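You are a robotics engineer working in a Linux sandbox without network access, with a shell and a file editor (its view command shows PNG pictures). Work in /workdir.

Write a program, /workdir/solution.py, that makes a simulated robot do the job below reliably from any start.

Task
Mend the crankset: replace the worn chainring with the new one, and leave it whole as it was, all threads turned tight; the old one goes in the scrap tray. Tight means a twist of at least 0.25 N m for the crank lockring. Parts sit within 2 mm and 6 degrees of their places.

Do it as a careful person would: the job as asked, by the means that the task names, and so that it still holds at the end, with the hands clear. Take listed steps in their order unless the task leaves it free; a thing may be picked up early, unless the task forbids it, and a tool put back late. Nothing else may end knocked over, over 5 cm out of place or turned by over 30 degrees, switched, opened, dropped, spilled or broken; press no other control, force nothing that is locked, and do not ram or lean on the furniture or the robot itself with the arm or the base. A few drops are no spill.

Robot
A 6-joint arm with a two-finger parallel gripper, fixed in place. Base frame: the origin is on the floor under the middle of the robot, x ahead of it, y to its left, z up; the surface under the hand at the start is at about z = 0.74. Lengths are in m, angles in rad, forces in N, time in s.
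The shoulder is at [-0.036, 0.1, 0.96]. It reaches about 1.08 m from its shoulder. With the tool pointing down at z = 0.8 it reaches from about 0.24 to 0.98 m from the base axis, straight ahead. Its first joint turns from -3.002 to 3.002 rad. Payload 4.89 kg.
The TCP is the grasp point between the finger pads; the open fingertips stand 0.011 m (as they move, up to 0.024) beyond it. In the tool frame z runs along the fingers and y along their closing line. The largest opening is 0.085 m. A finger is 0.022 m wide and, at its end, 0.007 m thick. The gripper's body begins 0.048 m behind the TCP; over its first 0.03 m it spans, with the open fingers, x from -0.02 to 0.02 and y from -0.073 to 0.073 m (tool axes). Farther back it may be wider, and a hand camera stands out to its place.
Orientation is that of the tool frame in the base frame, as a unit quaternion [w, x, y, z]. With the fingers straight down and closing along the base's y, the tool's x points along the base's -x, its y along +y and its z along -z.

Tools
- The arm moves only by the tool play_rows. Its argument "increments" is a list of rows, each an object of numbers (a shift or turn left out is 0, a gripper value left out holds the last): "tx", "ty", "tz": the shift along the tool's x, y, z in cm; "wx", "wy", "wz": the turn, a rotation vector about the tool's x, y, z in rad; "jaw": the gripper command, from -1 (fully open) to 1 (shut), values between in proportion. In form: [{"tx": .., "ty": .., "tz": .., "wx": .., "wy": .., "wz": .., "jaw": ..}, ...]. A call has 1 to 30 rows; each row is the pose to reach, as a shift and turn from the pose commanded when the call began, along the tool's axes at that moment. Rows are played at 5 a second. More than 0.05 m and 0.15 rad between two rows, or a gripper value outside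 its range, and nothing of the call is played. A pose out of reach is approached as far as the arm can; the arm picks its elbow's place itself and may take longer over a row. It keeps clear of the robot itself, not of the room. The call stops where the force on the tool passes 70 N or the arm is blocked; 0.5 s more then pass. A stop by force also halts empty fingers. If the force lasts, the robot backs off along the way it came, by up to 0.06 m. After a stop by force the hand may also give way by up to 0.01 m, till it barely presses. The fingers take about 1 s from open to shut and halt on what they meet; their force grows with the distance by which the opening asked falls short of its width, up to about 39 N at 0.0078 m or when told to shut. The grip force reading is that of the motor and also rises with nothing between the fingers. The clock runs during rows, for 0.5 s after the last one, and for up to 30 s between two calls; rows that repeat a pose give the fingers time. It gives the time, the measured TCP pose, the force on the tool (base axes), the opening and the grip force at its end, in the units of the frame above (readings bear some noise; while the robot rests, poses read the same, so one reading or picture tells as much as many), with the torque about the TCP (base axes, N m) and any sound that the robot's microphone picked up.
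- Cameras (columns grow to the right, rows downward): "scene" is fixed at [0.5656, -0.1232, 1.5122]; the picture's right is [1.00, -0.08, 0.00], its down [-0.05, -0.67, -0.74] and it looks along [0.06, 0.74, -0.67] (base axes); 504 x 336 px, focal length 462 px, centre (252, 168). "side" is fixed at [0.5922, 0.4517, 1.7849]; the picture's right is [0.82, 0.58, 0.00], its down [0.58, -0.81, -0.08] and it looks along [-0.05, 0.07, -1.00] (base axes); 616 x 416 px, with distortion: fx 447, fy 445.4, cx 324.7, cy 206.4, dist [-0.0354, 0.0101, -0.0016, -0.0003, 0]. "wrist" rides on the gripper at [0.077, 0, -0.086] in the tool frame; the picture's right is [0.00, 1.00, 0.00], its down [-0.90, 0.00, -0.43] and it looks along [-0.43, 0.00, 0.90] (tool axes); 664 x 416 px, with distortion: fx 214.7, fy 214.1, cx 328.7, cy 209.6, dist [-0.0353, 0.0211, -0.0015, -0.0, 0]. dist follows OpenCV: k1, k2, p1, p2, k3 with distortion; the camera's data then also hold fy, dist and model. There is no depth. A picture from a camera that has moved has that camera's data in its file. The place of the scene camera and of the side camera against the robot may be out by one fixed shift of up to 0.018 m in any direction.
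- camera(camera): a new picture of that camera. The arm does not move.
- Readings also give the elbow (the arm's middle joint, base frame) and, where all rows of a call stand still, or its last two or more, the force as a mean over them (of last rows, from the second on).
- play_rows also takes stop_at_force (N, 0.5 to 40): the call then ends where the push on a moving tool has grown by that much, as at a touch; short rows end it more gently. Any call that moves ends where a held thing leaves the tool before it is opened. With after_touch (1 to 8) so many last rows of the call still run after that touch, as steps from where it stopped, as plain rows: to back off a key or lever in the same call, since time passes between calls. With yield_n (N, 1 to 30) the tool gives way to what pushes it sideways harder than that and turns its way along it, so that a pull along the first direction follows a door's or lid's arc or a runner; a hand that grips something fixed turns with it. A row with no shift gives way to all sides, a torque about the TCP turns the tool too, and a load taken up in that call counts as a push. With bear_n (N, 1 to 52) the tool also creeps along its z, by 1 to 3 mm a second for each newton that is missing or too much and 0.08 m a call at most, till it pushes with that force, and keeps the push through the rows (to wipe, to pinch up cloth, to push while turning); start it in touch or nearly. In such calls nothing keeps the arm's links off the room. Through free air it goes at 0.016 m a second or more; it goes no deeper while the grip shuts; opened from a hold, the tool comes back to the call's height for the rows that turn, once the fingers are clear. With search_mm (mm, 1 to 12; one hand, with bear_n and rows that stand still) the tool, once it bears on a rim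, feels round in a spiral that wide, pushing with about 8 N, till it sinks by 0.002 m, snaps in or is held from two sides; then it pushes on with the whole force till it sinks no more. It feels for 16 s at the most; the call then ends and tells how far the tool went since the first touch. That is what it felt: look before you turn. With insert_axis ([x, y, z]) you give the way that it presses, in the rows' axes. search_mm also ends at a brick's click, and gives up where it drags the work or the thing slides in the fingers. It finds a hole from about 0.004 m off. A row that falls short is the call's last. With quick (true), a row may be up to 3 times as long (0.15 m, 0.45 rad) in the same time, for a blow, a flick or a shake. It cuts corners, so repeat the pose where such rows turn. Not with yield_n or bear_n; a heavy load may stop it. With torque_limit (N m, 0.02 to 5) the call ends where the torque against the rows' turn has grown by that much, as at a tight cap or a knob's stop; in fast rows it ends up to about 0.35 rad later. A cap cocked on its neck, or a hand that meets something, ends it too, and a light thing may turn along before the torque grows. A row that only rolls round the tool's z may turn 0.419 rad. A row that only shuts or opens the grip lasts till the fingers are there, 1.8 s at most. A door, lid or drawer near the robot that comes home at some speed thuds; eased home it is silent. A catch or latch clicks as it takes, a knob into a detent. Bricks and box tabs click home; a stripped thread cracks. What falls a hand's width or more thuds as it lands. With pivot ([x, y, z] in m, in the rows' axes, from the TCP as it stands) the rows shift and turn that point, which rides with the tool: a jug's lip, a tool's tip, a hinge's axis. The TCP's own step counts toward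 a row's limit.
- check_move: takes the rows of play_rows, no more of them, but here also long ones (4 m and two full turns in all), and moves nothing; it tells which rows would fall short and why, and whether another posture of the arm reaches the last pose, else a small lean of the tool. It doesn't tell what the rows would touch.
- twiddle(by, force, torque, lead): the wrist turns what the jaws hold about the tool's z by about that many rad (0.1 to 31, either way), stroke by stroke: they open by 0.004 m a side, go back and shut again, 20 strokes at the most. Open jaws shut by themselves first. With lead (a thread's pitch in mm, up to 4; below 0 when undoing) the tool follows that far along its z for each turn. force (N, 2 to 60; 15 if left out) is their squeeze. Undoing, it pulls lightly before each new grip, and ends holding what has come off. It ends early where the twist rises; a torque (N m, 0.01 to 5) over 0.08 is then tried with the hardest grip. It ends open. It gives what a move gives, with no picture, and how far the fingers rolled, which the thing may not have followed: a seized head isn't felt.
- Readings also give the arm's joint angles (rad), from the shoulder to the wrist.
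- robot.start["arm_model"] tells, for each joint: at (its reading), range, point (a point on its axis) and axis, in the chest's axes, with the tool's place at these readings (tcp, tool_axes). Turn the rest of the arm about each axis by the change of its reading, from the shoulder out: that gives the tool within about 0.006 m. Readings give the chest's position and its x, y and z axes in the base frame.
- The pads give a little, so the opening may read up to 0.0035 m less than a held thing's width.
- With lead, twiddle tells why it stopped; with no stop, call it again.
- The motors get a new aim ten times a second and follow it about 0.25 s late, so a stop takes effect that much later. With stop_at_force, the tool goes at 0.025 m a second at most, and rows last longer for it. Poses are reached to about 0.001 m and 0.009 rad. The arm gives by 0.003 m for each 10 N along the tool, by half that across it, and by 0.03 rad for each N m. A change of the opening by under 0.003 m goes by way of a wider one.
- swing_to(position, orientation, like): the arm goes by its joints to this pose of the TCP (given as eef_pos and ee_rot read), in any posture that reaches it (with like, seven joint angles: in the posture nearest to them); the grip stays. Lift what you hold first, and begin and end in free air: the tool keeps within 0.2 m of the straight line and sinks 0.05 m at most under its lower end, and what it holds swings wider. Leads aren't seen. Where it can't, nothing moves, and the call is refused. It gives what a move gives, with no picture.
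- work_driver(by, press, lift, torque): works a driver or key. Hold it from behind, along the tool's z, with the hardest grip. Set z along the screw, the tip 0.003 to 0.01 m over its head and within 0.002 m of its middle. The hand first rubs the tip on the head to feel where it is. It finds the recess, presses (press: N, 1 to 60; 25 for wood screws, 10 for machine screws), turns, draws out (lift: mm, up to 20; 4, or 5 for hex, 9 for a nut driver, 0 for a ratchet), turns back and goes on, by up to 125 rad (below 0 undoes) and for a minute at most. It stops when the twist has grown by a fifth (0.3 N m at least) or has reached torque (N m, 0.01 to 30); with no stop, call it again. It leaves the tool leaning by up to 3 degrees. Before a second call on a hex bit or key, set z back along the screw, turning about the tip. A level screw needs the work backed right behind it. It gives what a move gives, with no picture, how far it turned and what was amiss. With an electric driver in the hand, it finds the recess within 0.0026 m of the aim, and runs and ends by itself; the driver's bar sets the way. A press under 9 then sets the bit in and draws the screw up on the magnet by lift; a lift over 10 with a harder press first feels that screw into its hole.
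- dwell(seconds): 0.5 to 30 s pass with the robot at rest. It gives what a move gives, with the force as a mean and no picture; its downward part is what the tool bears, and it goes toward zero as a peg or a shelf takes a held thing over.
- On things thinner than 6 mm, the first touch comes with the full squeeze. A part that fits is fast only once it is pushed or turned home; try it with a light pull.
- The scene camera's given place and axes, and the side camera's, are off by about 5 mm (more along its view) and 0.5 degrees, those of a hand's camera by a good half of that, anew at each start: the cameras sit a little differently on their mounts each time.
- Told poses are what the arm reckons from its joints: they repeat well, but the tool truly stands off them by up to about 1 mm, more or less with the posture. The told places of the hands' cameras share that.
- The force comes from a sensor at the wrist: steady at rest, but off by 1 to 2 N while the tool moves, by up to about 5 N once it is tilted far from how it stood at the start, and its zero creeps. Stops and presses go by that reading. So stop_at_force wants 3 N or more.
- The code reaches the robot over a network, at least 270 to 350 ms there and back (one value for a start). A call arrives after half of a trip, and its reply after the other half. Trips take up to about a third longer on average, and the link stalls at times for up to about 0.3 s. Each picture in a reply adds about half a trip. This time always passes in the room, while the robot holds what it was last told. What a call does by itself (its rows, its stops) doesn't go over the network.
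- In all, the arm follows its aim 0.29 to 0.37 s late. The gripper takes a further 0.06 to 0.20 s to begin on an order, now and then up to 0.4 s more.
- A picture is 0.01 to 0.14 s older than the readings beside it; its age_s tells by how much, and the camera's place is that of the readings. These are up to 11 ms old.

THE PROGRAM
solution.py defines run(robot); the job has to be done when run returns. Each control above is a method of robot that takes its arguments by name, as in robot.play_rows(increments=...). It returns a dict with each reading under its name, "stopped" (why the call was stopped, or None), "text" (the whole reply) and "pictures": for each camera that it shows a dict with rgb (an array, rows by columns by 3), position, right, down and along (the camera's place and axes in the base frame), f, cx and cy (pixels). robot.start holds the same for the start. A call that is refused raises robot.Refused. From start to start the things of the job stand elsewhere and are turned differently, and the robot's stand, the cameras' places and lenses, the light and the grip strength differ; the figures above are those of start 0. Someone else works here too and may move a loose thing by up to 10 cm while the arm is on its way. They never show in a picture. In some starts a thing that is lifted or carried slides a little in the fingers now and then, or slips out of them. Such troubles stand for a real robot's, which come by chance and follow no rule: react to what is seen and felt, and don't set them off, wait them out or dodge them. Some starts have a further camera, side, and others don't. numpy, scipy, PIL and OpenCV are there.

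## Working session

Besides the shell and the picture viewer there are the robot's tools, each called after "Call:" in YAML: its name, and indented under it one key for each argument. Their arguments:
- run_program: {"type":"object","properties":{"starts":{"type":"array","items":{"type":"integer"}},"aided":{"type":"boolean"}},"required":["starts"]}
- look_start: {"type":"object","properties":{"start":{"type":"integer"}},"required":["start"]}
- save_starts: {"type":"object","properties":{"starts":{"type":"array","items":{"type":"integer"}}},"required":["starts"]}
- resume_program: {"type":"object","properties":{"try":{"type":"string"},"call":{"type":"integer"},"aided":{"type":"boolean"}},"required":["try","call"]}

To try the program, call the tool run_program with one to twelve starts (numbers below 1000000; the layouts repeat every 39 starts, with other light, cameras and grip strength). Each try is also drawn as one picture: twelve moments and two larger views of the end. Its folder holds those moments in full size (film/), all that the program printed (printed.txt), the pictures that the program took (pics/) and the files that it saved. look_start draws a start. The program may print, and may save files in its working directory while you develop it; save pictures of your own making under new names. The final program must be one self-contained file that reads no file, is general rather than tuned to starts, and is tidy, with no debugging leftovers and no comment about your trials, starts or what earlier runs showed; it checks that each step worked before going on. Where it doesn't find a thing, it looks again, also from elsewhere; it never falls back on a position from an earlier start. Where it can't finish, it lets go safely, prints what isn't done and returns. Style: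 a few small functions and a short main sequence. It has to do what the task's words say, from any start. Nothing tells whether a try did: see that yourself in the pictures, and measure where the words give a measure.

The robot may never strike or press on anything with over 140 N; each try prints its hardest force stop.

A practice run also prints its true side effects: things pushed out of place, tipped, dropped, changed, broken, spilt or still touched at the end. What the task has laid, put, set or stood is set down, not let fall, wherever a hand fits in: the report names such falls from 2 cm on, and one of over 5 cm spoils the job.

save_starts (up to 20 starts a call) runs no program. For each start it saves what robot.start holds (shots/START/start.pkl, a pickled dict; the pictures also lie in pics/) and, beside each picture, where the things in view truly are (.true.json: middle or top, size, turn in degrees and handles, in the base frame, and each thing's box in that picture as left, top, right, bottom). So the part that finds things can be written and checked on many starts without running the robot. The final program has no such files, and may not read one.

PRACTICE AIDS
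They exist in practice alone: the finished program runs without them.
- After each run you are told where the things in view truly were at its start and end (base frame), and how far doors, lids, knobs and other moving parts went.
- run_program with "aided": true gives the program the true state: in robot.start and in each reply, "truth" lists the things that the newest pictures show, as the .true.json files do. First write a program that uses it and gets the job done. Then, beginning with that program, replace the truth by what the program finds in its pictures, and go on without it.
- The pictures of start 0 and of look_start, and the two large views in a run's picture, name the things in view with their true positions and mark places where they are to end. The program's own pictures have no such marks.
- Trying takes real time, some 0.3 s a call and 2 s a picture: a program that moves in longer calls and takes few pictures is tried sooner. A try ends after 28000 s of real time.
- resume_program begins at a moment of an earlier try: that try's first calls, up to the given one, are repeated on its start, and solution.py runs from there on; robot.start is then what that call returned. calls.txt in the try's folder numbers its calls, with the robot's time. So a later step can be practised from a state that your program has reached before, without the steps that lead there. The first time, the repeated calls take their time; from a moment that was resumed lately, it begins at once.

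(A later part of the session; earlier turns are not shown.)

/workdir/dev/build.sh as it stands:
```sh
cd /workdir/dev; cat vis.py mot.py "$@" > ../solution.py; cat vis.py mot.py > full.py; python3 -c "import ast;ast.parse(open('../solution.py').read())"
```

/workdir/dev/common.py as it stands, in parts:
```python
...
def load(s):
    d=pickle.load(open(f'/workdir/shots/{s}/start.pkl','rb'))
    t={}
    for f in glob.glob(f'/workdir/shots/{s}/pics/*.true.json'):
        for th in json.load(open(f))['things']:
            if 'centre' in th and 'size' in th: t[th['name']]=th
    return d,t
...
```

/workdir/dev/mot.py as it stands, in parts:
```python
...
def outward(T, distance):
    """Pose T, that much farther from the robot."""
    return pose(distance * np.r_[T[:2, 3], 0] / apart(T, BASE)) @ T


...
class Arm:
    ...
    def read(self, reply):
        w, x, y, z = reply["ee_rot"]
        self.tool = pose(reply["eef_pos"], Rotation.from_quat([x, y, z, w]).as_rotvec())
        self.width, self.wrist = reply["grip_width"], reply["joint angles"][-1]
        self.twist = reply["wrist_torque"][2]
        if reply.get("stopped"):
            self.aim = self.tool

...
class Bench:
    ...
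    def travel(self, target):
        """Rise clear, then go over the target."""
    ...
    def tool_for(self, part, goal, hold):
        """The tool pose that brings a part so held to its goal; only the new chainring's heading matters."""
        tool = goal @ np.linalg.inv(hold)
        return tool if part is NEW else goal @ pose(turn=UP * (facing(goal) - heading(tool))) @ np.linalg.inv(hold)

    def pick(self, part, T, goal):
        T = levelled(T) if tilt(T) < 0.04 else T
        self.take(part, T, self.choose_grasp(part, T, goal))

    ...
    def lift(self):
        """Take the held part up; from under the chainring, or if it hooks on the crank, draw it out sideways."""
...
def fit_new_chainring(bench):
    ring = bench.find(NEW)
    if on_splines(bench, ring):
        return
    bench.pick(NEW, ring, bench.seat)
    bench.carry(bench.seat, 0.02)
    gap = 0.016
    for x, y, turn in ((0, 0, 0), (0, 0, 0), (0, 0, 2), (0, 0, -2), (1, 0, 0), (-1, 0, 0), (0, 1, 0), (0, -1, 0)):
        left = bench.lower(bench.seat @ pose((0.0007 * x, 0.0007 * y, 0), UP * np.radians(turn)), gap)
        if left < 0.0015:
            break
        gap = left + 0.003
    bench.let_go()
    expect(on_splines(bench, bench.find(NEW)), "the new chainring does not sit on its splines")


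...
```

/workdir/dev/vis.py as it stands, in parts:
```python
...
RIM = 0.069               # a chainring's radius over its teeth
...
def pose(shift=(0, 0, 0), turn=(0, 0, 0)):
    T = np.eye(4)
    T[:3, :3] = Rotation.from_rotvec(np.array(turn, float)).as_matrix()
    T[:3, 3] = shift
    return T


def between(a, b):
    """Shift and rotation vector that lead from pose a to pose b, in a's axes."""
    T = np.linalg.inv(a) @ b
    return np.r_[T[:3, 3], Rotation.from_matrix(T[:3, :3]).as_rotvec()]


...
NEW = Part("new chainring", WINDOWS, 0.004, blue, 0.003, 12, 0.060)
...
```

```bash
cd /workdir/runs; grep -v "search\|shot" 032_start183/log.txt | awk '/SETBACK #204/{c++} c==1' | head -18 | tail -10 | cut -c1-210; grep -h "choose_grasp" 032_start183/log.txt | cut -c1-70 | tail -12; python3 - <<'EOF'
import pickle,glob
from PIL import Image
import numpy as np
W=Image.new('RGB',(1328,416))
S=pickle.load(open('032_start183/shots.pkl','rb'))
for i,s in enumerate([S[-3],S[-1]]): W.paste(Image.fromarray(np.uint8(s['pic']['rgb'])),(i*664,0))
W.save('/tmp/m.png')
EOF
```

```text
 323.9 on_splines (<[689.  479.2 777.3] h-46.8 t[28.5 11.7]>) = False 
 323.9 choose_grasp  = <[ 0.  -4.2 11.7] h-90.0 t[-0.  11.9]> TRUE [0.689, 0.479, 0.777] -47.0 32
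 329.8    #222 8 {'tx': -0.94, 'ty': -2.5, 'tz': 1.62, 'wx': -0.34, 'wy': 0.2, 'wz': 0.81} -> [0.7154, 0.4832, 0.8461] F [-0.2, -0.5, 0.1] T -0.07 w 0.0852 0.1 j -0.368  
 331.3    #223 1 {'jaw': -0.65} -> [0.7152, 0.4824, 0.8461] F [-0.5, -0.1, 0.4] T -0.04 w 0.0704 0.1 j -0.37  
 333.8    #224 8 {'tx': 0.02, 'ty': -0.02, 'tz': 3.97} -> [0.7004, 0.4801, 0.8097] F [0.1, -0.3, 0.4] T -0.06 w 0.0704 0.1 j -0.365  
 336.6    #226 8 {'tx': -0.03, 'ty': -0.03, 'tz': 2.19} -> [0.6956, 0.4789, 0.7981] F [0.4, -0.4, 1.1] T -0.07 w 0.0704 0.0 j -0.365 in row 7: the force on the tool changed by as much a 
 336.6 SETBACK #226 the fingers met something beside the new chainring
 338.4    #227 1 {} -> [0.6956, 0.479, 0.7981] F [0.2, -0.6, 0.9] T -0.04 w 0.0704 0.1 j -0.365  
 341.6    #228 11 {'tz': -5.24} -> [0.7155, 0.4822, 0.8466] F [0.1, -0.7, 0.3] T -0.08 w 0.0704 0.0 j -0.37  
 343.2    #229 1 {'jaw': -1.0} -> [0.7156, 0.4823, 0.8465] F [0.2, -0.4, -0.2] T -0.05 w 0.0852 0.1 j -0.37  
 323.9 choose_grasp  = <[ 0.  -4.2 11.7] h-90.0 t[-0.  11.9]> TRUE [0.
 348.9 choose_grasp  = <[ 0.  -4.2 11.7] h-90.0 t[-0.  11.9]> TRUE [0.
 373.8 choose_grasp  = <[ 0.  -4.2 11.7] h-90.0 t[-0.  11.9]> TRUE [0.
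 399.5 choose_grasp  = <[ 0.  -4.2 11.7] h-90.0 t[-0.  11.9]> TRUE [0.
 424.3 choose_grasp  = <[ 0.  -4.2 11.7] h-90.0 t[-0.  11.9]> TRUE [0.
 449.2 choose_grasp  = <[ 0.  -4.2 11.7] h-90.0 t[-0.  11.9]> TRUE [0.
 474.3 choose_grasp  = <[ 0.  -4.2 11.7] h-90.0 t[-0.  11.9]> TRUE [0.
 499.5 choose_grasp  = <[ 0.  -4.2 11.7] h-90.0 t[-0.  11.9]> TRUE [0.
 524.5 choose_grasp  = <[ 0.  -4.2 11.7] h-90.0 t[-0.  11.9]> TRUE [0.
 549.4 choose_grasp  = <[ 0.  -4.2 11.7] h-90.0 t[-0.  11.9]> TRUE [0.
 574.5 choose_grasp  = <[ 0.  -4.2 11.7] h-90.0 t[-0.  11.9]> TRUE [0.
 599.1 choose_grasp  = <[ 0.  -4.2 11.7] h-90.0 t[-0.  11.9]> TRUE [0.
```

View /tmp/m.png

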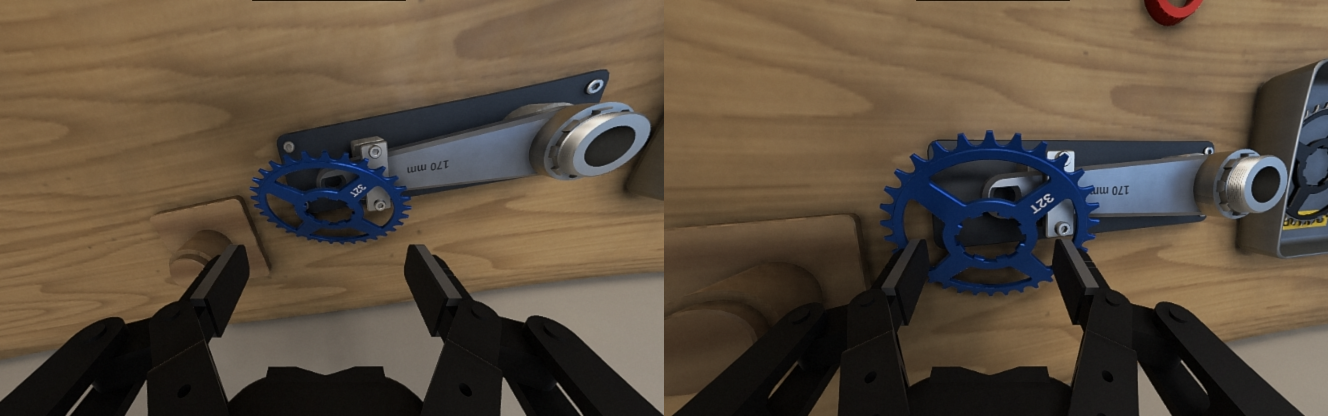

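```bash
cd /workdir/dev && python3 - <<'EOF'
def sub(f,a,b):
    s=open(f).read(); assert s.count(a)==1,(f,a,s.count(a)); open(f,'w').write(s.replace(a,b))
sub('mot.py','''    bench.pick(NEW, ring, bench.seat)
''','''    bench.pick(NEW, ring, bench.seat)
    if between(bench.seat, ring)[0] > RIM:
        before_crank_arm = outward(bench.seat @ pose((RIM, 0, 0)), -0.1)
        bench.lift()
        bench.travel(bench.tool_for(NEW, before_crank_arm, bench.hold))
''')
EOF
sh build.sh; cp ../solution.py solution_v033.py; awk 'length>120{print FILENAME":"FNR": "length": "$0}' vis.py mot.py; tail -3 ../solution.py
```

```text
        steps.pop(0)
    left = ", ".join(step.__name__.replace("_", " ") for step in steps)
    print(f"Not done: {left}." if steps else "The crankset is mended.")
```

Call:
run_program:
  starts: [300,301,302,303,304,305,306,307,308,309,310,311]

```text
start 300: the program ran to its end; ended at 488 s after 291 calls; force stops 0; side effects: none; picture: runs/033_start300/film.png
truly, at the start (base frame, m): new chainring middle [0.808, 0.407, 0.789], turned -43.0 degrees; crank lockring middle [0.544, 0.587, 0.806], turned -45.0 degrees; worn chainring middle [0.544, 0.587, 0.8], turned -45.0 degrees; scrap tray top [0.396, 0.721, 0.744], turned -45.0 degrees
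truly, at the end (base frame, m): new chainring middle [0.545, 0.587, 0.8], turned -45.0 degrees; crank lockring middle [0.544, 0.587, 0.806], turned -47.0 degrees; worn chainring middle [0.396, 0.72, 0.746], turned -28.0 degrees; scrap tray top [0.396, 0.721, 0.744], turned -45.0 degrees; scrap tray middle [0.396, 0.721, 0.755], turned -45.0 degrees; ring stand middle [0.808, 0.407, 0.767], turned -43.0 degrees
Setback: the crank lockring is no longer there.
The lockring is tightened to 0.56 N m.
The crankset is mended.

start 301: the program ran to its end; ended at 459 s after 270 calls; force stops 0; side effects: none; picture: runs/033_start301/film.png
truly, at the start (base frame, m): new chainring middle [0.852, 0.382, 0.789], turned -62.0 degrees; crank lockring middle [0.58, 0.552, 0.806], turned -45.0 degrees; worn chainring middle [0.58, 0.552, 0.8], turned -45.0 degrees; scrap tray top [0.431, 0.686, 0.744], turned -45.0 degrees; scrap tray middle [0.431, 0.686, 0.755], turned -45.0 degrees
truly, at the end (base frame, m): new chainring middle [0.58, 0.552, 0.8], turned -45.0 degrees; crank lockring middle [0.58, 0.552, 0.806], turned -59.0 degrees; worn chainring middle [0.431, 0.686, 0.746], turned -32.0 degrees; scrap tray top [0.431, 0.686, 0.744], turned -45.0 degrees; scrap tray middle [0.431, 0.686, 0.755], turned -45.0 degrees; ring stand middle [0.852, 0.382, 0.767], turned -62.0 degrees
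The lockring is tightened to 0.62 N m.
The crankset is mended.

start 302: the program ran to its end; ended at 459 s after 267 calls; force stops 0; side effects: none; picture: runs/033_start302/film.png
truly, at the start (base frame, m): new chainring middle [0.751, 0.556, 0.789], turned -30.0 degrees; crank lockring middle [0.509, 0.693, 0.806], turned -45.0 degrees; worn chainring middle [0.509, 0.693, 0.8], turned -45.0 degrees; scrap tray top [0.361, 0.827, 0.744], turned -45.0 degrees; top tool chest drawer middle [0.531, -0.248, 0.872], slid to 0.0 (shut 0.0, open 0.375)
truly, at the end (base frame, m): new chainring middle [0.51, 0.693, 0.8], turned -45.0 degrees; crank lockring middle [0.509, 0.693, 0.806], turned -59.0 degrees; worn chainring middle [0.36, 0.827, 0.746], turned -24.0 degrees; scrap tray top [0.361, 0.827, 0.744], turned -45.0 degrees; scrap tray middle [0.361, 0.827, 0.755], turned -45.0 degrees; ring stand middle [0.751, 0.557, 0.767], turned -30.0 degrees
truly, parts that move: top tool chest drawer slides from 0 (shut) to 375 (open) mm: 0 at the start, 0 to 0 on the way, 0 at the end
The lockring is tightened to 0.53 N m.
The crankset is mended.

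start 303: the program ran to its end; ended at 454 s after 293 calls; force stops 0; side effects: none; picture: runs/033_start303/film.png
truly, at the start (base frame, m): new chainring middle [0.73, 0.409, 0.789], turned -51.0 degrees; crank lockring middle [0.544, 0.658, 0.806], turned -45.0 degrees; worn chainring middle [0.544, 0.658, 0.8], turned -45.0 degrees; scrap tray top [0.396, 0.792, 0.744], turned -45.0 degrees
truly, at the end (base frame, m): new chainring middle [0.545, 0.658, 0.8], turned -45.0 degrees; crank lockring middle [0.544, 0.658, 0.806], turned -63.0 degrees; worn chainring middle [0.395, 0.791, 0.746], turned -26.0 degrees; scrap tray top [0.396, 0.792, 0.744], turned -45.0 degrees; scrap tray middle [0.396, 0.792, 0.755], turned -45.0 degrees; ring stand middle [0.73, 0.409, 0.767], turned -51.0 degrees
Setback: the crank lockring is no longer there.
The lockring is tightened to 0.66 N m.
The crankset is mended.

start 304: the program ran to its end; ended at 486 s after 297 calls; force stops 0; side effects: none; picture: runs/033_start304/film.png
truly, at the start (base frame, m): new chainring middle [0.681, 0.426, 0.789], turned -38.0 degrees; crank lockring middle [0.651, 0.622, 0.806], turned -45.0 degrees; worn chainring middle [0.651, 0.622, 0.8], turned -45.0 degrees; scrap tray top [0.502, 0.757, 0.744], turned -45.0 degrees
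truly, at the end (base frame, m): new chainring middle [0.651, 0.623, 0.8], turned -45.0 degrees; crank lockring middle [0.651, 0.622, 0.806], turned -52.0 degrees; worn chainring middle [0.502, 0.757, 0.746], turned -33.0 degrees; scrap tray top [0.502, 0.757, 0.744], turned -45.0 degrees; ring stand middle [0.681, 0.426, 0.767], turned -38.0 degrees; scrap tray middle [0.502, 0.757, 0.755], turned -45.0 degrees
Setback: the crank lockring is no longer there.
The lockring is tightened to 0.44 N m.
The crankset is mended.

start 305: the program ran to its end; ended at 462 s after 268 calls; force stops 0; side effects: none; picture: runs/033_start305/film.png
truly, at the start (base frame, m): new chainring middle [0.671, 0.398, 0.789], turned -27.0 degrees; crank lockring middle [0.544, 0.658, 0.806], turned -45.0 degrees; worn chainring middle [0.544, 0.658, 0.8], turned -45.0 degrees; scrap tray top [0.396, 0.792, 0.744], turned -45.0 degrees; left catch middle [0.62, -0.181, 1.078], turned to 0.1 degrees (shut 0.0, open 70.0); tool box lid middle [0.621, -0.338, 1.118], turned to -0.0 degrees (shut 0.0, open 105.0); top tool chest drawer middle [0.567, -0.283, 0.872], slid to 0.0 (shut 0.0, open 0.375); tool box middle [0.622, -0.338, 1.022], turned -135.0 degrees; right catch middle [0.464, -0.337, 1.078], turned to 0.1 degrees (shut 0.0, open 70.0)
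truly, at the end (base frame, m): new chainring middle [0.544, 0.658, 0.8], turned -45.0 degrees; crank lockring middle [0.544, 0.658, 0.806], turned -59.0 degrees; worn chainring middle [0.396, 0.792, 0.746], turned -26.0 degrees; scrap tray top [0.396, 0.792, 0.744], turned -45.0 degrees; scrap tray middle [0.396, 0.792, 0.755], turned -45.0 degrees; ring stand middle [0.671, 0.398, 0.767], turned -27.0 degrees
truly, parts that move: left catch turns from 0 (shut) to 70 (open) degrees: 0.1 at the start, 0.1 to 0.1 on the way, 0.1 at the end; tool box lid turns from 0 (shut) to 105 (open) degrees: -0 at the start, -0 to -0 on the way, -0 at the end; top tool chest drawer slides from 0 (shut) to 375 (open) mm: 0 at the start, 0 to 0 on the way, 0 at the end; right catch turns from 0 (shut) to 70 (open) degrees: 0.1 at the start, 0.1 to 0.1 on the way, 0.1 at the end
The lockring is tightened to 0.60 N m.
The crankset is mended.

start 306: the program ran to its end; ended at 480 s after 294 calls; force stops 0; side effects: none; picture: runs/033_start306/film.png
truly, at the start (base frame, m): new chainring middle [0.866, 0.423, 0.789], turned -50.0 degrees; crank lockring middle [0.615, 0.658, 0.806], turned -45.0 degrees; worn chainring middle [0.615, 0.658, 0.8], turned -45.0 degrees; scrap tray top [0.467, 0.792, 0.744], turned -45.0 degrees
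truly, at the end (base frame, m): new chainring middle [0.616, 0.657, 0.8], turned -45.0 degrees; crank lockring middle [0.615, 0.658, 0.806], turned -101.0 degrees; worn chainring middle [0.467, 0.793, 0.746], turned -31.0 degrees; scrap tray top [0.467, 0.792, 0.744], turned -45.0 degrees; scrap tray middle [0.467, 0.792, 0.755], turned -45.0 degrees; ring stand middle [0.866, 0.423, 0.767], turned -50.0 degrees
Setback: the crank lockring caught or slipped.
The lockring is tightened to 0.51 N m.
The crankset is mended.

start 307: the program ran to its end; ended at 508 s after 300 calls; force stops 0; side effects: none; picture: runs/033_start307/film.png
truly, at the start (base frame, m): new chainring middle [0.81, 0.413, 0.789], turned -25.0 degrees; crank lockring middle [0.544, 0.587, 0.806], turned -45.0 degrees; worn chainring middle [0.544, 0.587, 0.8], turned -45.0 degrees; scrap tray top [0.396, 0.721, 0.744], turned -45.0 degrees
truly, at the end (base frame, m): new chainring middle [0.544, 0.586, 0.8], turned -45.0 degrees; crank lockring middle [0.544, 0.587, 0.806], turned -60.0 degrees; worn chainring middle [0.396, 0.721, 0.746], turned -119.0 degrees; scrap tray top [0.396, 0.721, 0.744], turned -45.0 degrees; scrap tray middle [0.396, 0.721, 0.755], turned -45.0 degrees; ring stand middle [0.81, 0.413, 0.767], turned -25.0 degrees
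Setback: the hand was stopped or lost its load.
The lockring is tightened to 0.68 N m.
The crankset is mended.

start 308: the program ran to its end; ended at 456 s after 269 calls; force stops 0; side effects: none; picture: runs/033_start308/film.png
truly, at the start (base frame, m): new chainring middle [0.697, 0.417, 0.789], turned -35.0 degrees; crank lockring middle [0.474, 0.658, 0.806], turned -45.0 degrees; worn chainring middle [0.474, 0.658, 0.8], turned -45.0 degrees; scrap tray top [0.325, 0.792, 0.744], turned -45.0 degrees; ring stand middle [0.697, 0.417, 0.767], turned -35.0 degrees
truly, at the end (base frame, m): new chainring middle [0.474, 0.658, 0.8], turned -45.0 degrees; crank lockring middle [0.474, 0.658, 0.806], turned -58.0 degrees; worn chainring middle [0.325, 0.792, 0.746], turned -22.0 degrees; scrap tray top [0.325, 0.792, 0.744], turned -45.0 degrees; scrap tray middle [0.325, 0.792, 0.755], turned -45.0 degrees; ring stand middle [0.697, 0.417, 0.767], turned -35.0 degrees
The lockring is tightened to 0.52 N m.
The crankset is mended.

start 309: the program ran to its end; ended at 558 s after 350 calls; force stops 0; side effects: none; picture: runs/033_start309/film.png
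truly, at the start (base frame, m): new chainring middle [0.671, 0.488, 0.789], turned -81.0 degrees; crank lockring middle [0.474, 0.728, 0.806], turned -45.0 degrees; worn chainring middle [0.474, 0.728, 0.8], turned -45.0 degrees; scrap tray top [0.325, 0.863, 0.744], turned -45.0 degrees
truly, at the end (base frame, m): new chainring middle [0.474, 0.729, 0.8], turned -45.0 degrees; crank lockring middle [0.474, 0.728, 0.806], turned -55.0 degrees; worn chainring middle [0.325, 0.862, 0.746], turned -21.0 degrees; scrap tray top [0.325, 0.863, 0.744], turned -45.0 degrees; scrap tray middle [0.325, 0.863, 0.755], turned -45.0 degrees; ring stand middle [0.671, 0.488, 0.767], turned -81.0 degrees
Setback: the new chainring is not in the fingers.
Setback: the hand was stopped or lost its load.
Setback: the crank lockring is no longer there.
The lockring is tightened to 0.55 N m.
The crankset is mended.

start 310: the program ran to its end; ended at 457 s after 269 calls; force stops 0; side effects: none; picture: runs/033_start310/film.png
truly, at the start (base frame, m): new chainring middle [0.833, 0.322, 0.789], turned -27.0 degrees; crank lockring middle [0.651, 0.622, 0.806], turned -45.0 degrees; worn chainring middle [0.651, 0.622, 0.8], turned -45.0 degrees; scrap tray top [0.502, 0.757, 0.744], turned -45.0 degrees; ring stand middle [0.833, 0.322, 0.767], turned -27.0 degrees
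truly, at the end (base frame, m): new chainring middle [0.651, 0.622, 0.8], turned -45.0 degrees; crank lockring middle [0.651, 0.622, 0.806], turned -58.0 degrees; worn chainring middle [0.502, 0.757, 0.746], turned -34.0 degrees; scrap tray top [0.502, 0.757, 0.744], turned -45.0 degrees; scrap tray middle [0.502, 0.757, 0.755], turned -45.0 degrees; ring stand middle [0.833, 0.322, 0.767], turned -27.0 degrees
The lockring is tightened to 0.53 N m.
The crankset is mended.

start 311: the program ran to its end; ended at 453 s after 267 calls; force stops 0; side effects: none; picture: runs/033_start311/film.png
truly, at the start (base frame, m): new chainring middle [0.802, 0.433, 0.789], turned -47.0 degrees; crank lockring middle [0.58, 0.622, 0.806], turned -45.0 degrees; worn chainring middle [0.58, 0.622, 0.8], turned -45.0 degrees; scrap tray top [0.431, 0.757, 0.744], turned -45.0 degrees; left catch middle [0.655, -0.217, 1.078], turned to 0.1 degrees (shut 0.0, open 70.0); top tool chest drawer middle [0.602, -0.319, 0.872], slid to 0.0 (shut 0.0, open 0.375); tool box middle [0.657, -0.374, 1.022], turned -135.0 degrees; second tool chest drawer middle [0.602, -0.319, 0.779], slid to 0.0 (shut 0.0, open 0.375)
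truly, at the end (base frame, m): new chainring middle [0.58, 0.623, 0.8], turned -45.0 degrees; crank lockring middle [0.58, 0.622, 0.806], turned -57.0 degrees; worn chainring middle [0.431, 0.756, 0.746], turned -30.0 degrees; scrap tray top [0.431, 0.757, 0.744], turned -45.0 degrees; scrap tray middle [0.431, 0.757, 0.755], turned -45.0 degrees; ring stand middle [0.802, 0.433, 0.767], turned -47.0 degrees
truly, parts that move: left catch turns from 0 (shut) to 70 (open) degrees: 0.1 at the start, 0.1 to 0.1 on the way, 0.1 at the end; top tool chest drawer slides from 0 (shut) to 375 (open) mm: 0 at the start, 0 to 0 on the way, 0 at the end; second tool chest drawer slides from 0 (shut) to 375 (open) mm: 0 at the start, 0 to 0 on the way, 0 at the end
The lockring is tightened to 0.52 N m.
The crankset is mended.
```

Call:
run_program:
  starts: [312,313,314,315,316,317,318,319,320,321,322,323]

```text
start 312: the program ran to its end; ended at 440 s after 270 calls; force stops 0; side effects: none; picture: runs/034_start312/film.png
truly, at the start (base frame, m): new chainring middle [0.822, 0.39, 0.789], turned -30.0 degrees; crank lockring middle [0.58, 0.622, 0.806], turned -45.0 degrees; worn chainring middle [0.58, 0.622, 0.8], turned -45.0 degrees; scrap tray top [0.431, 0.757, 0.744], turned -45.0 degrees
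truly, at the end (base frame, m): new chainring middle [0.58, 0.623, 0.8], turned -45.0 degrees; crank lockring middle [0.58, 0.622, 0.806], turned -58.0 degrees; worn chainring middle [0.431, 0.757, 0.746], turned -120.0 degrees; scrap tray top [0.431, 0.757, 0.744], turned -45.0 degrees; scrap tray middle [0.431, 0.757, 0.755], turned -45.0 degrees; ring stand middle [0.822, 0.39, 0.767], turned -30.0 degrees
The lockring is tightened to 0.62 N m.
The crankset is mended.

start 313: the program ran to its end; ended at 440 s after 273 calls; force stops 0; side effects: none; picture: runs/034_start313/film.png
truly, at the start (base frame, m): new chainring middle [0.795, 0.504, 0.789], turned -49.0 degrees; crank lockring middle [0.544, 0.587, 0.806], turned -45.0 degrees; worn chainring middle [0.544, 0.587, 0.8], turned -45.0 degrees; scrap tray top [0.396, 0.721, 0.744], turned -45.0 degrees
truly, at the end (base frame, m): new chainring middle [0.545, 0.587, 0.8], turned -45.0 degrees; crank lockring middle [0.544, 0.587, 0.806], turned -57.0 degrees; worn chainring middle [0.396, 0.72, 0.746], turned -29.0 degrees; scrap tray top [0.396, 0.721, 0.744], turned -45.0 degrees; scrap tray middle [0.396, 0.721, 0.755], turned -45.0 degrees; ring stand middle [0.795, 0.504, 0.767], turned -49.0 degrees
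The lockring is tightened to 0.45 N m.
The crankset is mended.

start 314: the program ran to its end; ended at 455 s after 273 calls; force stops 0; side effects: none; picture: runs/034_start314/film.png
truly, at the start (base frame, m): new chainring middle [0.675, 0.477, 0.789], turned -64.0 degrees; crank lockring middle [0.474, 0.728, 0.806], turned -45.0 degrees; worn chainring middle [0.474, 0.728, 0.8], turned -45.0 degrees; scrap tray top [0.325, 0.863, 0.744], turned -45.0 degrees
truly, at the end (base frame, m): new chainring middle [0.474, 0.728, 0.8], turned -45.0 degrees; crank lockring middle [0.474, 0.728, 0.806], turned -56.0 degrees; worn chainring middle [0.326, 0.862, 0.746], turned -21.0 degrees; scrap tray top [0.325, 0.863, 0.744], turned -45.0 degrees; scrap tray middle [0.325, 0.863, 0.755], turned -45.0 degrees; ring stand middle [0.675, 0.477, 0.767], turned -64.0 degrees
The lockring is tightened to 0.46 N m.
The crankset is mended.

start 315: the program ran to its end; ended at 454 s after 273 calls; force stops 0; side effects: none; picture: runs/034_start315/film.png
truly, at the start (base frame, m): new chainring middle [0.617, 0.263, 0.789], turned -65.0 degrees; crank lockring middle [0.474, 0.587, 0.806], turned -45.0 degrees; worn chainring middle [0.474, 0.587, 0.8], turned -45.0 degrees; scrap tray top [0.325, 0.721, 0.744], turned -45.0 degrees; ring stand middle [0.617, 0.263, 0.767], turned -65.0 degrees; left catch middle [0.549, -0.252, 1.078], turned to 0.1 degrees (shut 0.0, open 70.0)
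truly, at the end (base frame, m): new chainring middle [0.474, 0.587, 0.8], turned -45.0 degrees; crank lockring middle [0.474, 0.587, 0.806], turned -53.0 degrees; worn chainring middle [0.325, 0.722, 0.746], turned -24.0 degrees; scrap tray top [0.325, 0.721, 0.744], turned -45.0 degrees; scrap tray middle [0.325, 0.721, 0.755], turned -45.0 degrees; ring stand middle [0.617, 0.263, 0.767], turned -65.0 degrees
truly, parts that move: left catch turns from 0 (shut) to 70 (open) degrees: 0.1 at the start, 0.1 to 0.1 on the way, 0.1 at the end
The lockring is tightened to 0.48 N m.
The crankset is mended.

start 316: the program ran to its end; ended at 446 s after 266 calls; force stops 0; side effects: none; picture: runs/034_start316/film.png
truly, at the start (base frame, m): new chainring middle [0.535, 0.424, 0.789], turned -39.0 degrees; crank lockring middle [0.438, 0.693, 0.806], turned -45.0 degrees; worn chainring middle [0.438, 0.693, 0.8], turned -45.0 degrees; scrap tray top [0.29, 0.827, 0.744], turned -45.0 degrees; scrap tray middle [0.29, 0.827, 0.755], turned -45.0 degrees
truly, at the end (base frame, m): new chainring middle [0.439, 0.693, 0.8], turned -45.0 degrees; crank lockring middle [0.438, 0.693, 0.806], turned -60.0 degrees; worn chainring middle [0.29, 0.827, 0.746], turned -19.0 degrees; scrap tray top [0.29, 0.827, 0.744], turned -45.0 degrees; scrap tray middle [0.29, 0.827, 0.755], turned -45.0 degrees; ring stand middle [0.535, 0.424, 0.767], turned -39.0 degrees
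The lockring is tightened to 0.61 N m.
The crankset is mended.

start 317: the program ran to its end; ended at 449 s after 277 calls; force stops 0; side effects: none; picture: runs/034_start317/film.png
truly, at the start (base frame, m): new chainring middle [0.822, 0.549, 0.789], turned -79.0 degrees; crank lockring middle [0.58, 0.693, 0.806], turned -45.0 degrees; worn chainring middle [0.58, 0.693, 0.8], turned -45.0 degrees; scrap tray top [0.431, 0.827, 0.744], turned -45.0 degrees
truly, at the end (base frame, m): new chainring middle [0.58, 0.693, 0.8], turned -45.0 degrees; crank lockring middle [0.58, 0.693, 0.806], turned -58.0 degrees; worn chainring middle [0.431, 0.827, 0.746], turned -28.0 degrees; scrap tray top [0.431, 0.827, 0.744], turned -45.0 degrees; scrap tray middle [0.431, 0.827, 0.755], turned -45.0 degrees; ring stand middle [0.822, 0.549, 0.767], turned -79.0 degrees
The lockring is tightened to 0.58 N m.
The crankset is mended.

start 318: the program ran to its end; ended at 450 s after 273 calls; force stops 0; side effects: none; picture: runs/034_start318/film.png
truly, at the start (base frame, m): new chainring middle [0.559, 0.427, 0.789], turned -17.0 degrees; crank lockring middle [0.438, 0.693, 0.806], turned -45.0 degrees; worn chainring middle [0.438, 0.693, 0.8], turned -45.0 degrees; scrap tray top [0.29, 0.827, 0.744], turned -45.0 degrees
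truly, at the end (base frame, m): new chainring middle [0.439, 0.693, 0.8], turned -45.0 degrees; crank lockring middle [0.438, 0.693, 0.806], turned -56.0 degrees; worn chainring middle [0.29, 0.827, 0.746], turned -19.0 degrees; scrap tray top [0.29, 0.827, 0.744], turned -45.0 degrees; scrap tray middle [0.29, 0.827, 0.755], turned -45.0 degrees; ring stand middle [0.559, 0.427, 0.767], turned -17.0 degrees
The lockring is tightened to 0.42 N m.
The crankset is mended.

start 319: the program ran to its end; ended at 463 s after 274 calls; force stops 0; side effects: none; picture: runs/034_start319/film.png
truly, at the start (base frame, m): new chainring middle [0.813, 0.458, 0.789], turned -37.0 degrees; crank lockring middle [0.58, 0.622, 0.806], turned -45.0 degrees; worn chainring middle [0.58, 0.622, 0.8], turned -45.0 degrees; scrap tray top [0.431, 0.757, 0.744], turned -45.0 degrees
truly, at the end (base frame, m): new chainring middle [0.58, 0.623, 0.8], turned -45.0 degrees; crank lockring middle [0.58, 0.622, 0.806], turned -56.0 degrees; worn chainring middle [0.431, 0.756, 0.746], turned -30.0 degrees; scrap tray top [0.431, 0.757, 0.744], turned -45.0 degrees; scrap tray middle [0.431, 0.757, 0.755], turned -45.0 degrees; ring stand middle [0.813, 0.458, 0.767], turned -37.0 degrees
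The lockring is tightened to 0.52 N m.
The crankset is mended.

start 320: the program ran to its end; ended at 432 s after 272 calls; force stops 0; side effects: none; picture: runs/034_start320/film.png
truly, at the start (base frame, m): new chainring middle [0.55, 0.49, 0.789], turned -49.0 degrees; crank lockring middle [0.473, 0.729, 0.806], turned -45.0 degrees; worn chainring middle [0.473, 0.729, 0.8], turned -45.0 degrees; scrap tray top [0.325, 0.863, 0.744], turned -45.0 degrees; ring stand middle [0.55, 0.49, 0.767], turned -49.0 degrees
truly, at the end (base frame, m): new chainring middle [0.474, 0.729, 0.8], turned -45.0 degrees; crank lockring middle [0.473, 0.729, 0.806], turned -57.0 degrees; worn chainring middle [0.324, 0.862, 0.746], turned -20.0 degrees; scrap tray top [0.325, 0.863, 0.744], turned -45.0 degrees; scrap tray middle [0.325, 0.863, 0.755], turned -45.0 degrees; ring stand middle [0.55, 0.49, 0.767], turned -49.0 degrees
The lockring is tightened to 0.52 N m.
The crankset is mended.

start 321: the program ran to its end; ended at 468 s after 273 calls; force stops 0; side effects: none; picture: runs/034_start321/film.png
truly, at the start (base frame, m): new chainring middle [0.614, 0.418, 0.789], turned -19.0 degrees; crank lockring middle [0.509, 0.693, 0.806], turned -45.0 degrees; worn chainring middle [0.509, 0.693, 0.8], turned -45.0 degrees; scrap tray top [0.361, 0.827, 0.744], turned -45.0 degrees; ring stand middle [0.614, 0.418, 0.767], turned -19.0 degrees
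truly, at the end (base frame, m): new chainring middle [0.51, 0.693, 0.8], turned -45.0 degrees; crank lockring middle [0.509, 0.693, 0.806], turned -52.0 degrees; worn chainring middle [0.36, 0.826, 0.746], turned -24.0 degrees; scrap tray top [0.361, 0.827, 0.744], turned -45.0 degrees; scrap tray middle [0.361, 0.827, 0.755], turned -45.0 degrees; ring stand middle [0.614, 0.418, 0.767], turned -19.0 degrees
The lockring is tightened to 0.46 N m.
The crankset is mended.

start 322: the program ran to its end; ended at 470 s after 292 calls; force stops 0; side effects: none; picture: runs/034_start322/film.png
truly, at the start (base frame, m): new chainring middle [0.791, 0.414, 0.789], turned -8.0 degrees; crank lockring middle [0.544, 0.658, 0.806], turned -45.0 degrees; worn chainring middle [0.544, 0.658, 0.8], turned -45.0 degrees; scrap tray top [0.396, 0.792, 0.744], turned -45.0 degrees
truly, at the end (base frame, m): new chainring middle [0.545, 0.658, 0.8], turned -45.0 degrees; crank lockring middle [0.544, 0.658, 0.806], turned -59.0 degrees; worn chainring middle [0.396, 0.792, 0.746], turned -27.0 degrees; scrap tray top [0.396, 0.792, 0.744], turned -45.0 degrees; scrap tray middle [0.396, 0.792, 0.755], turned -45.0 degrees; ring stand middle [0.791, 0.414, 0.767], turned -8.0 degrees
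Setback: the crank lockring is no longer there.
The lockring is tightened to 0.52 N m.
The crankset is mended.

start 323: the program ran to its end; ended at 452 s after 273 calls; force stops 0; side effects: none; picture: runs/034_start323/film.png
truly, at the start (base frame, m): new chainring middle [0.762, 0.338, 0.789], turned -37.0 degrees; crank lockring middle [0.544, 0.587, 0.806], turned -45.0 degrees; worn chainring middle [0.544, 0.587, 0.8], turned -45.0 degrees; scrap tray top [0.396, 0.721, 0.744], turned -45.0 degrees; scrap tray middle [0.396, 0.721, 0.755], turned -45.0 degrees
truly, at the end (base frame, m): new chainring middle [0.545, 0.587, 0.8], turned -45.0 degrees; crank lockring middle [0.544, 0.587, 0.806], turned -112.0 degrees; worn chainring middle [0.396, 0.721, 0.746], turned -29.0 degrees; scrap tray top [0.396, 0.721, 0.744], turned -45.0 degrees; scrap tray middle [0.396, 0.721, 0.755], turned -45.0 degrees; ring stand middle [0.762, 0.338, 0.767], turned -37.0 degrees
The lockring is tightened to 0.47 N m.
The crankset is mended.
```

View /workdir/runs/033_start309/film.png

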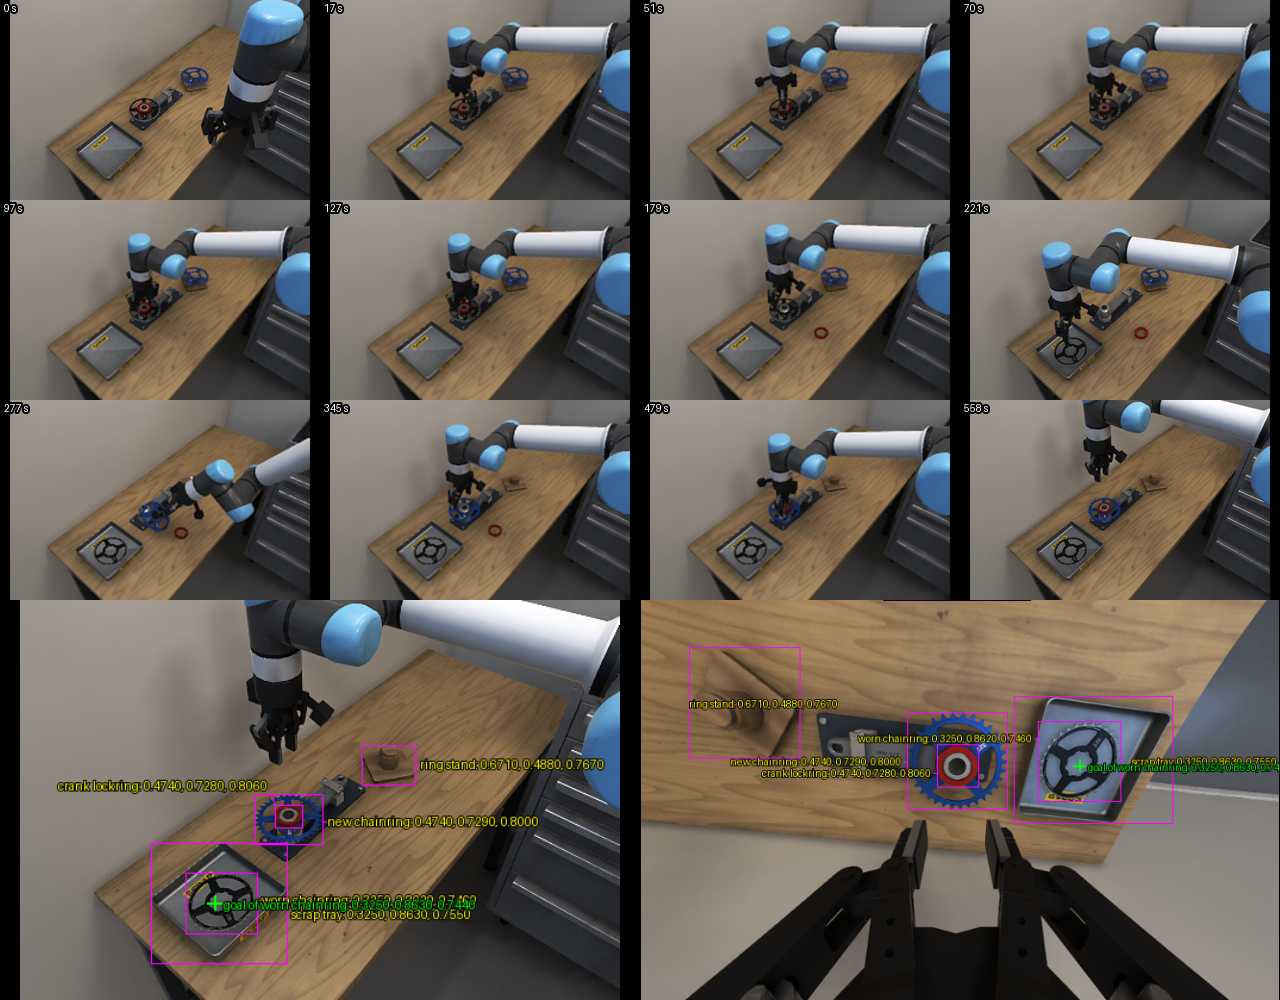

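```bash
cd /workdir && cmp solution.py dev/solution_v033.py && echo same && wc solution.py && grep -n -i -E "truth|open\(|imwrite|pickle|debug|start [0-9]" solution.py | head
```

```text
same
  937  5332 42360 solution.py
```

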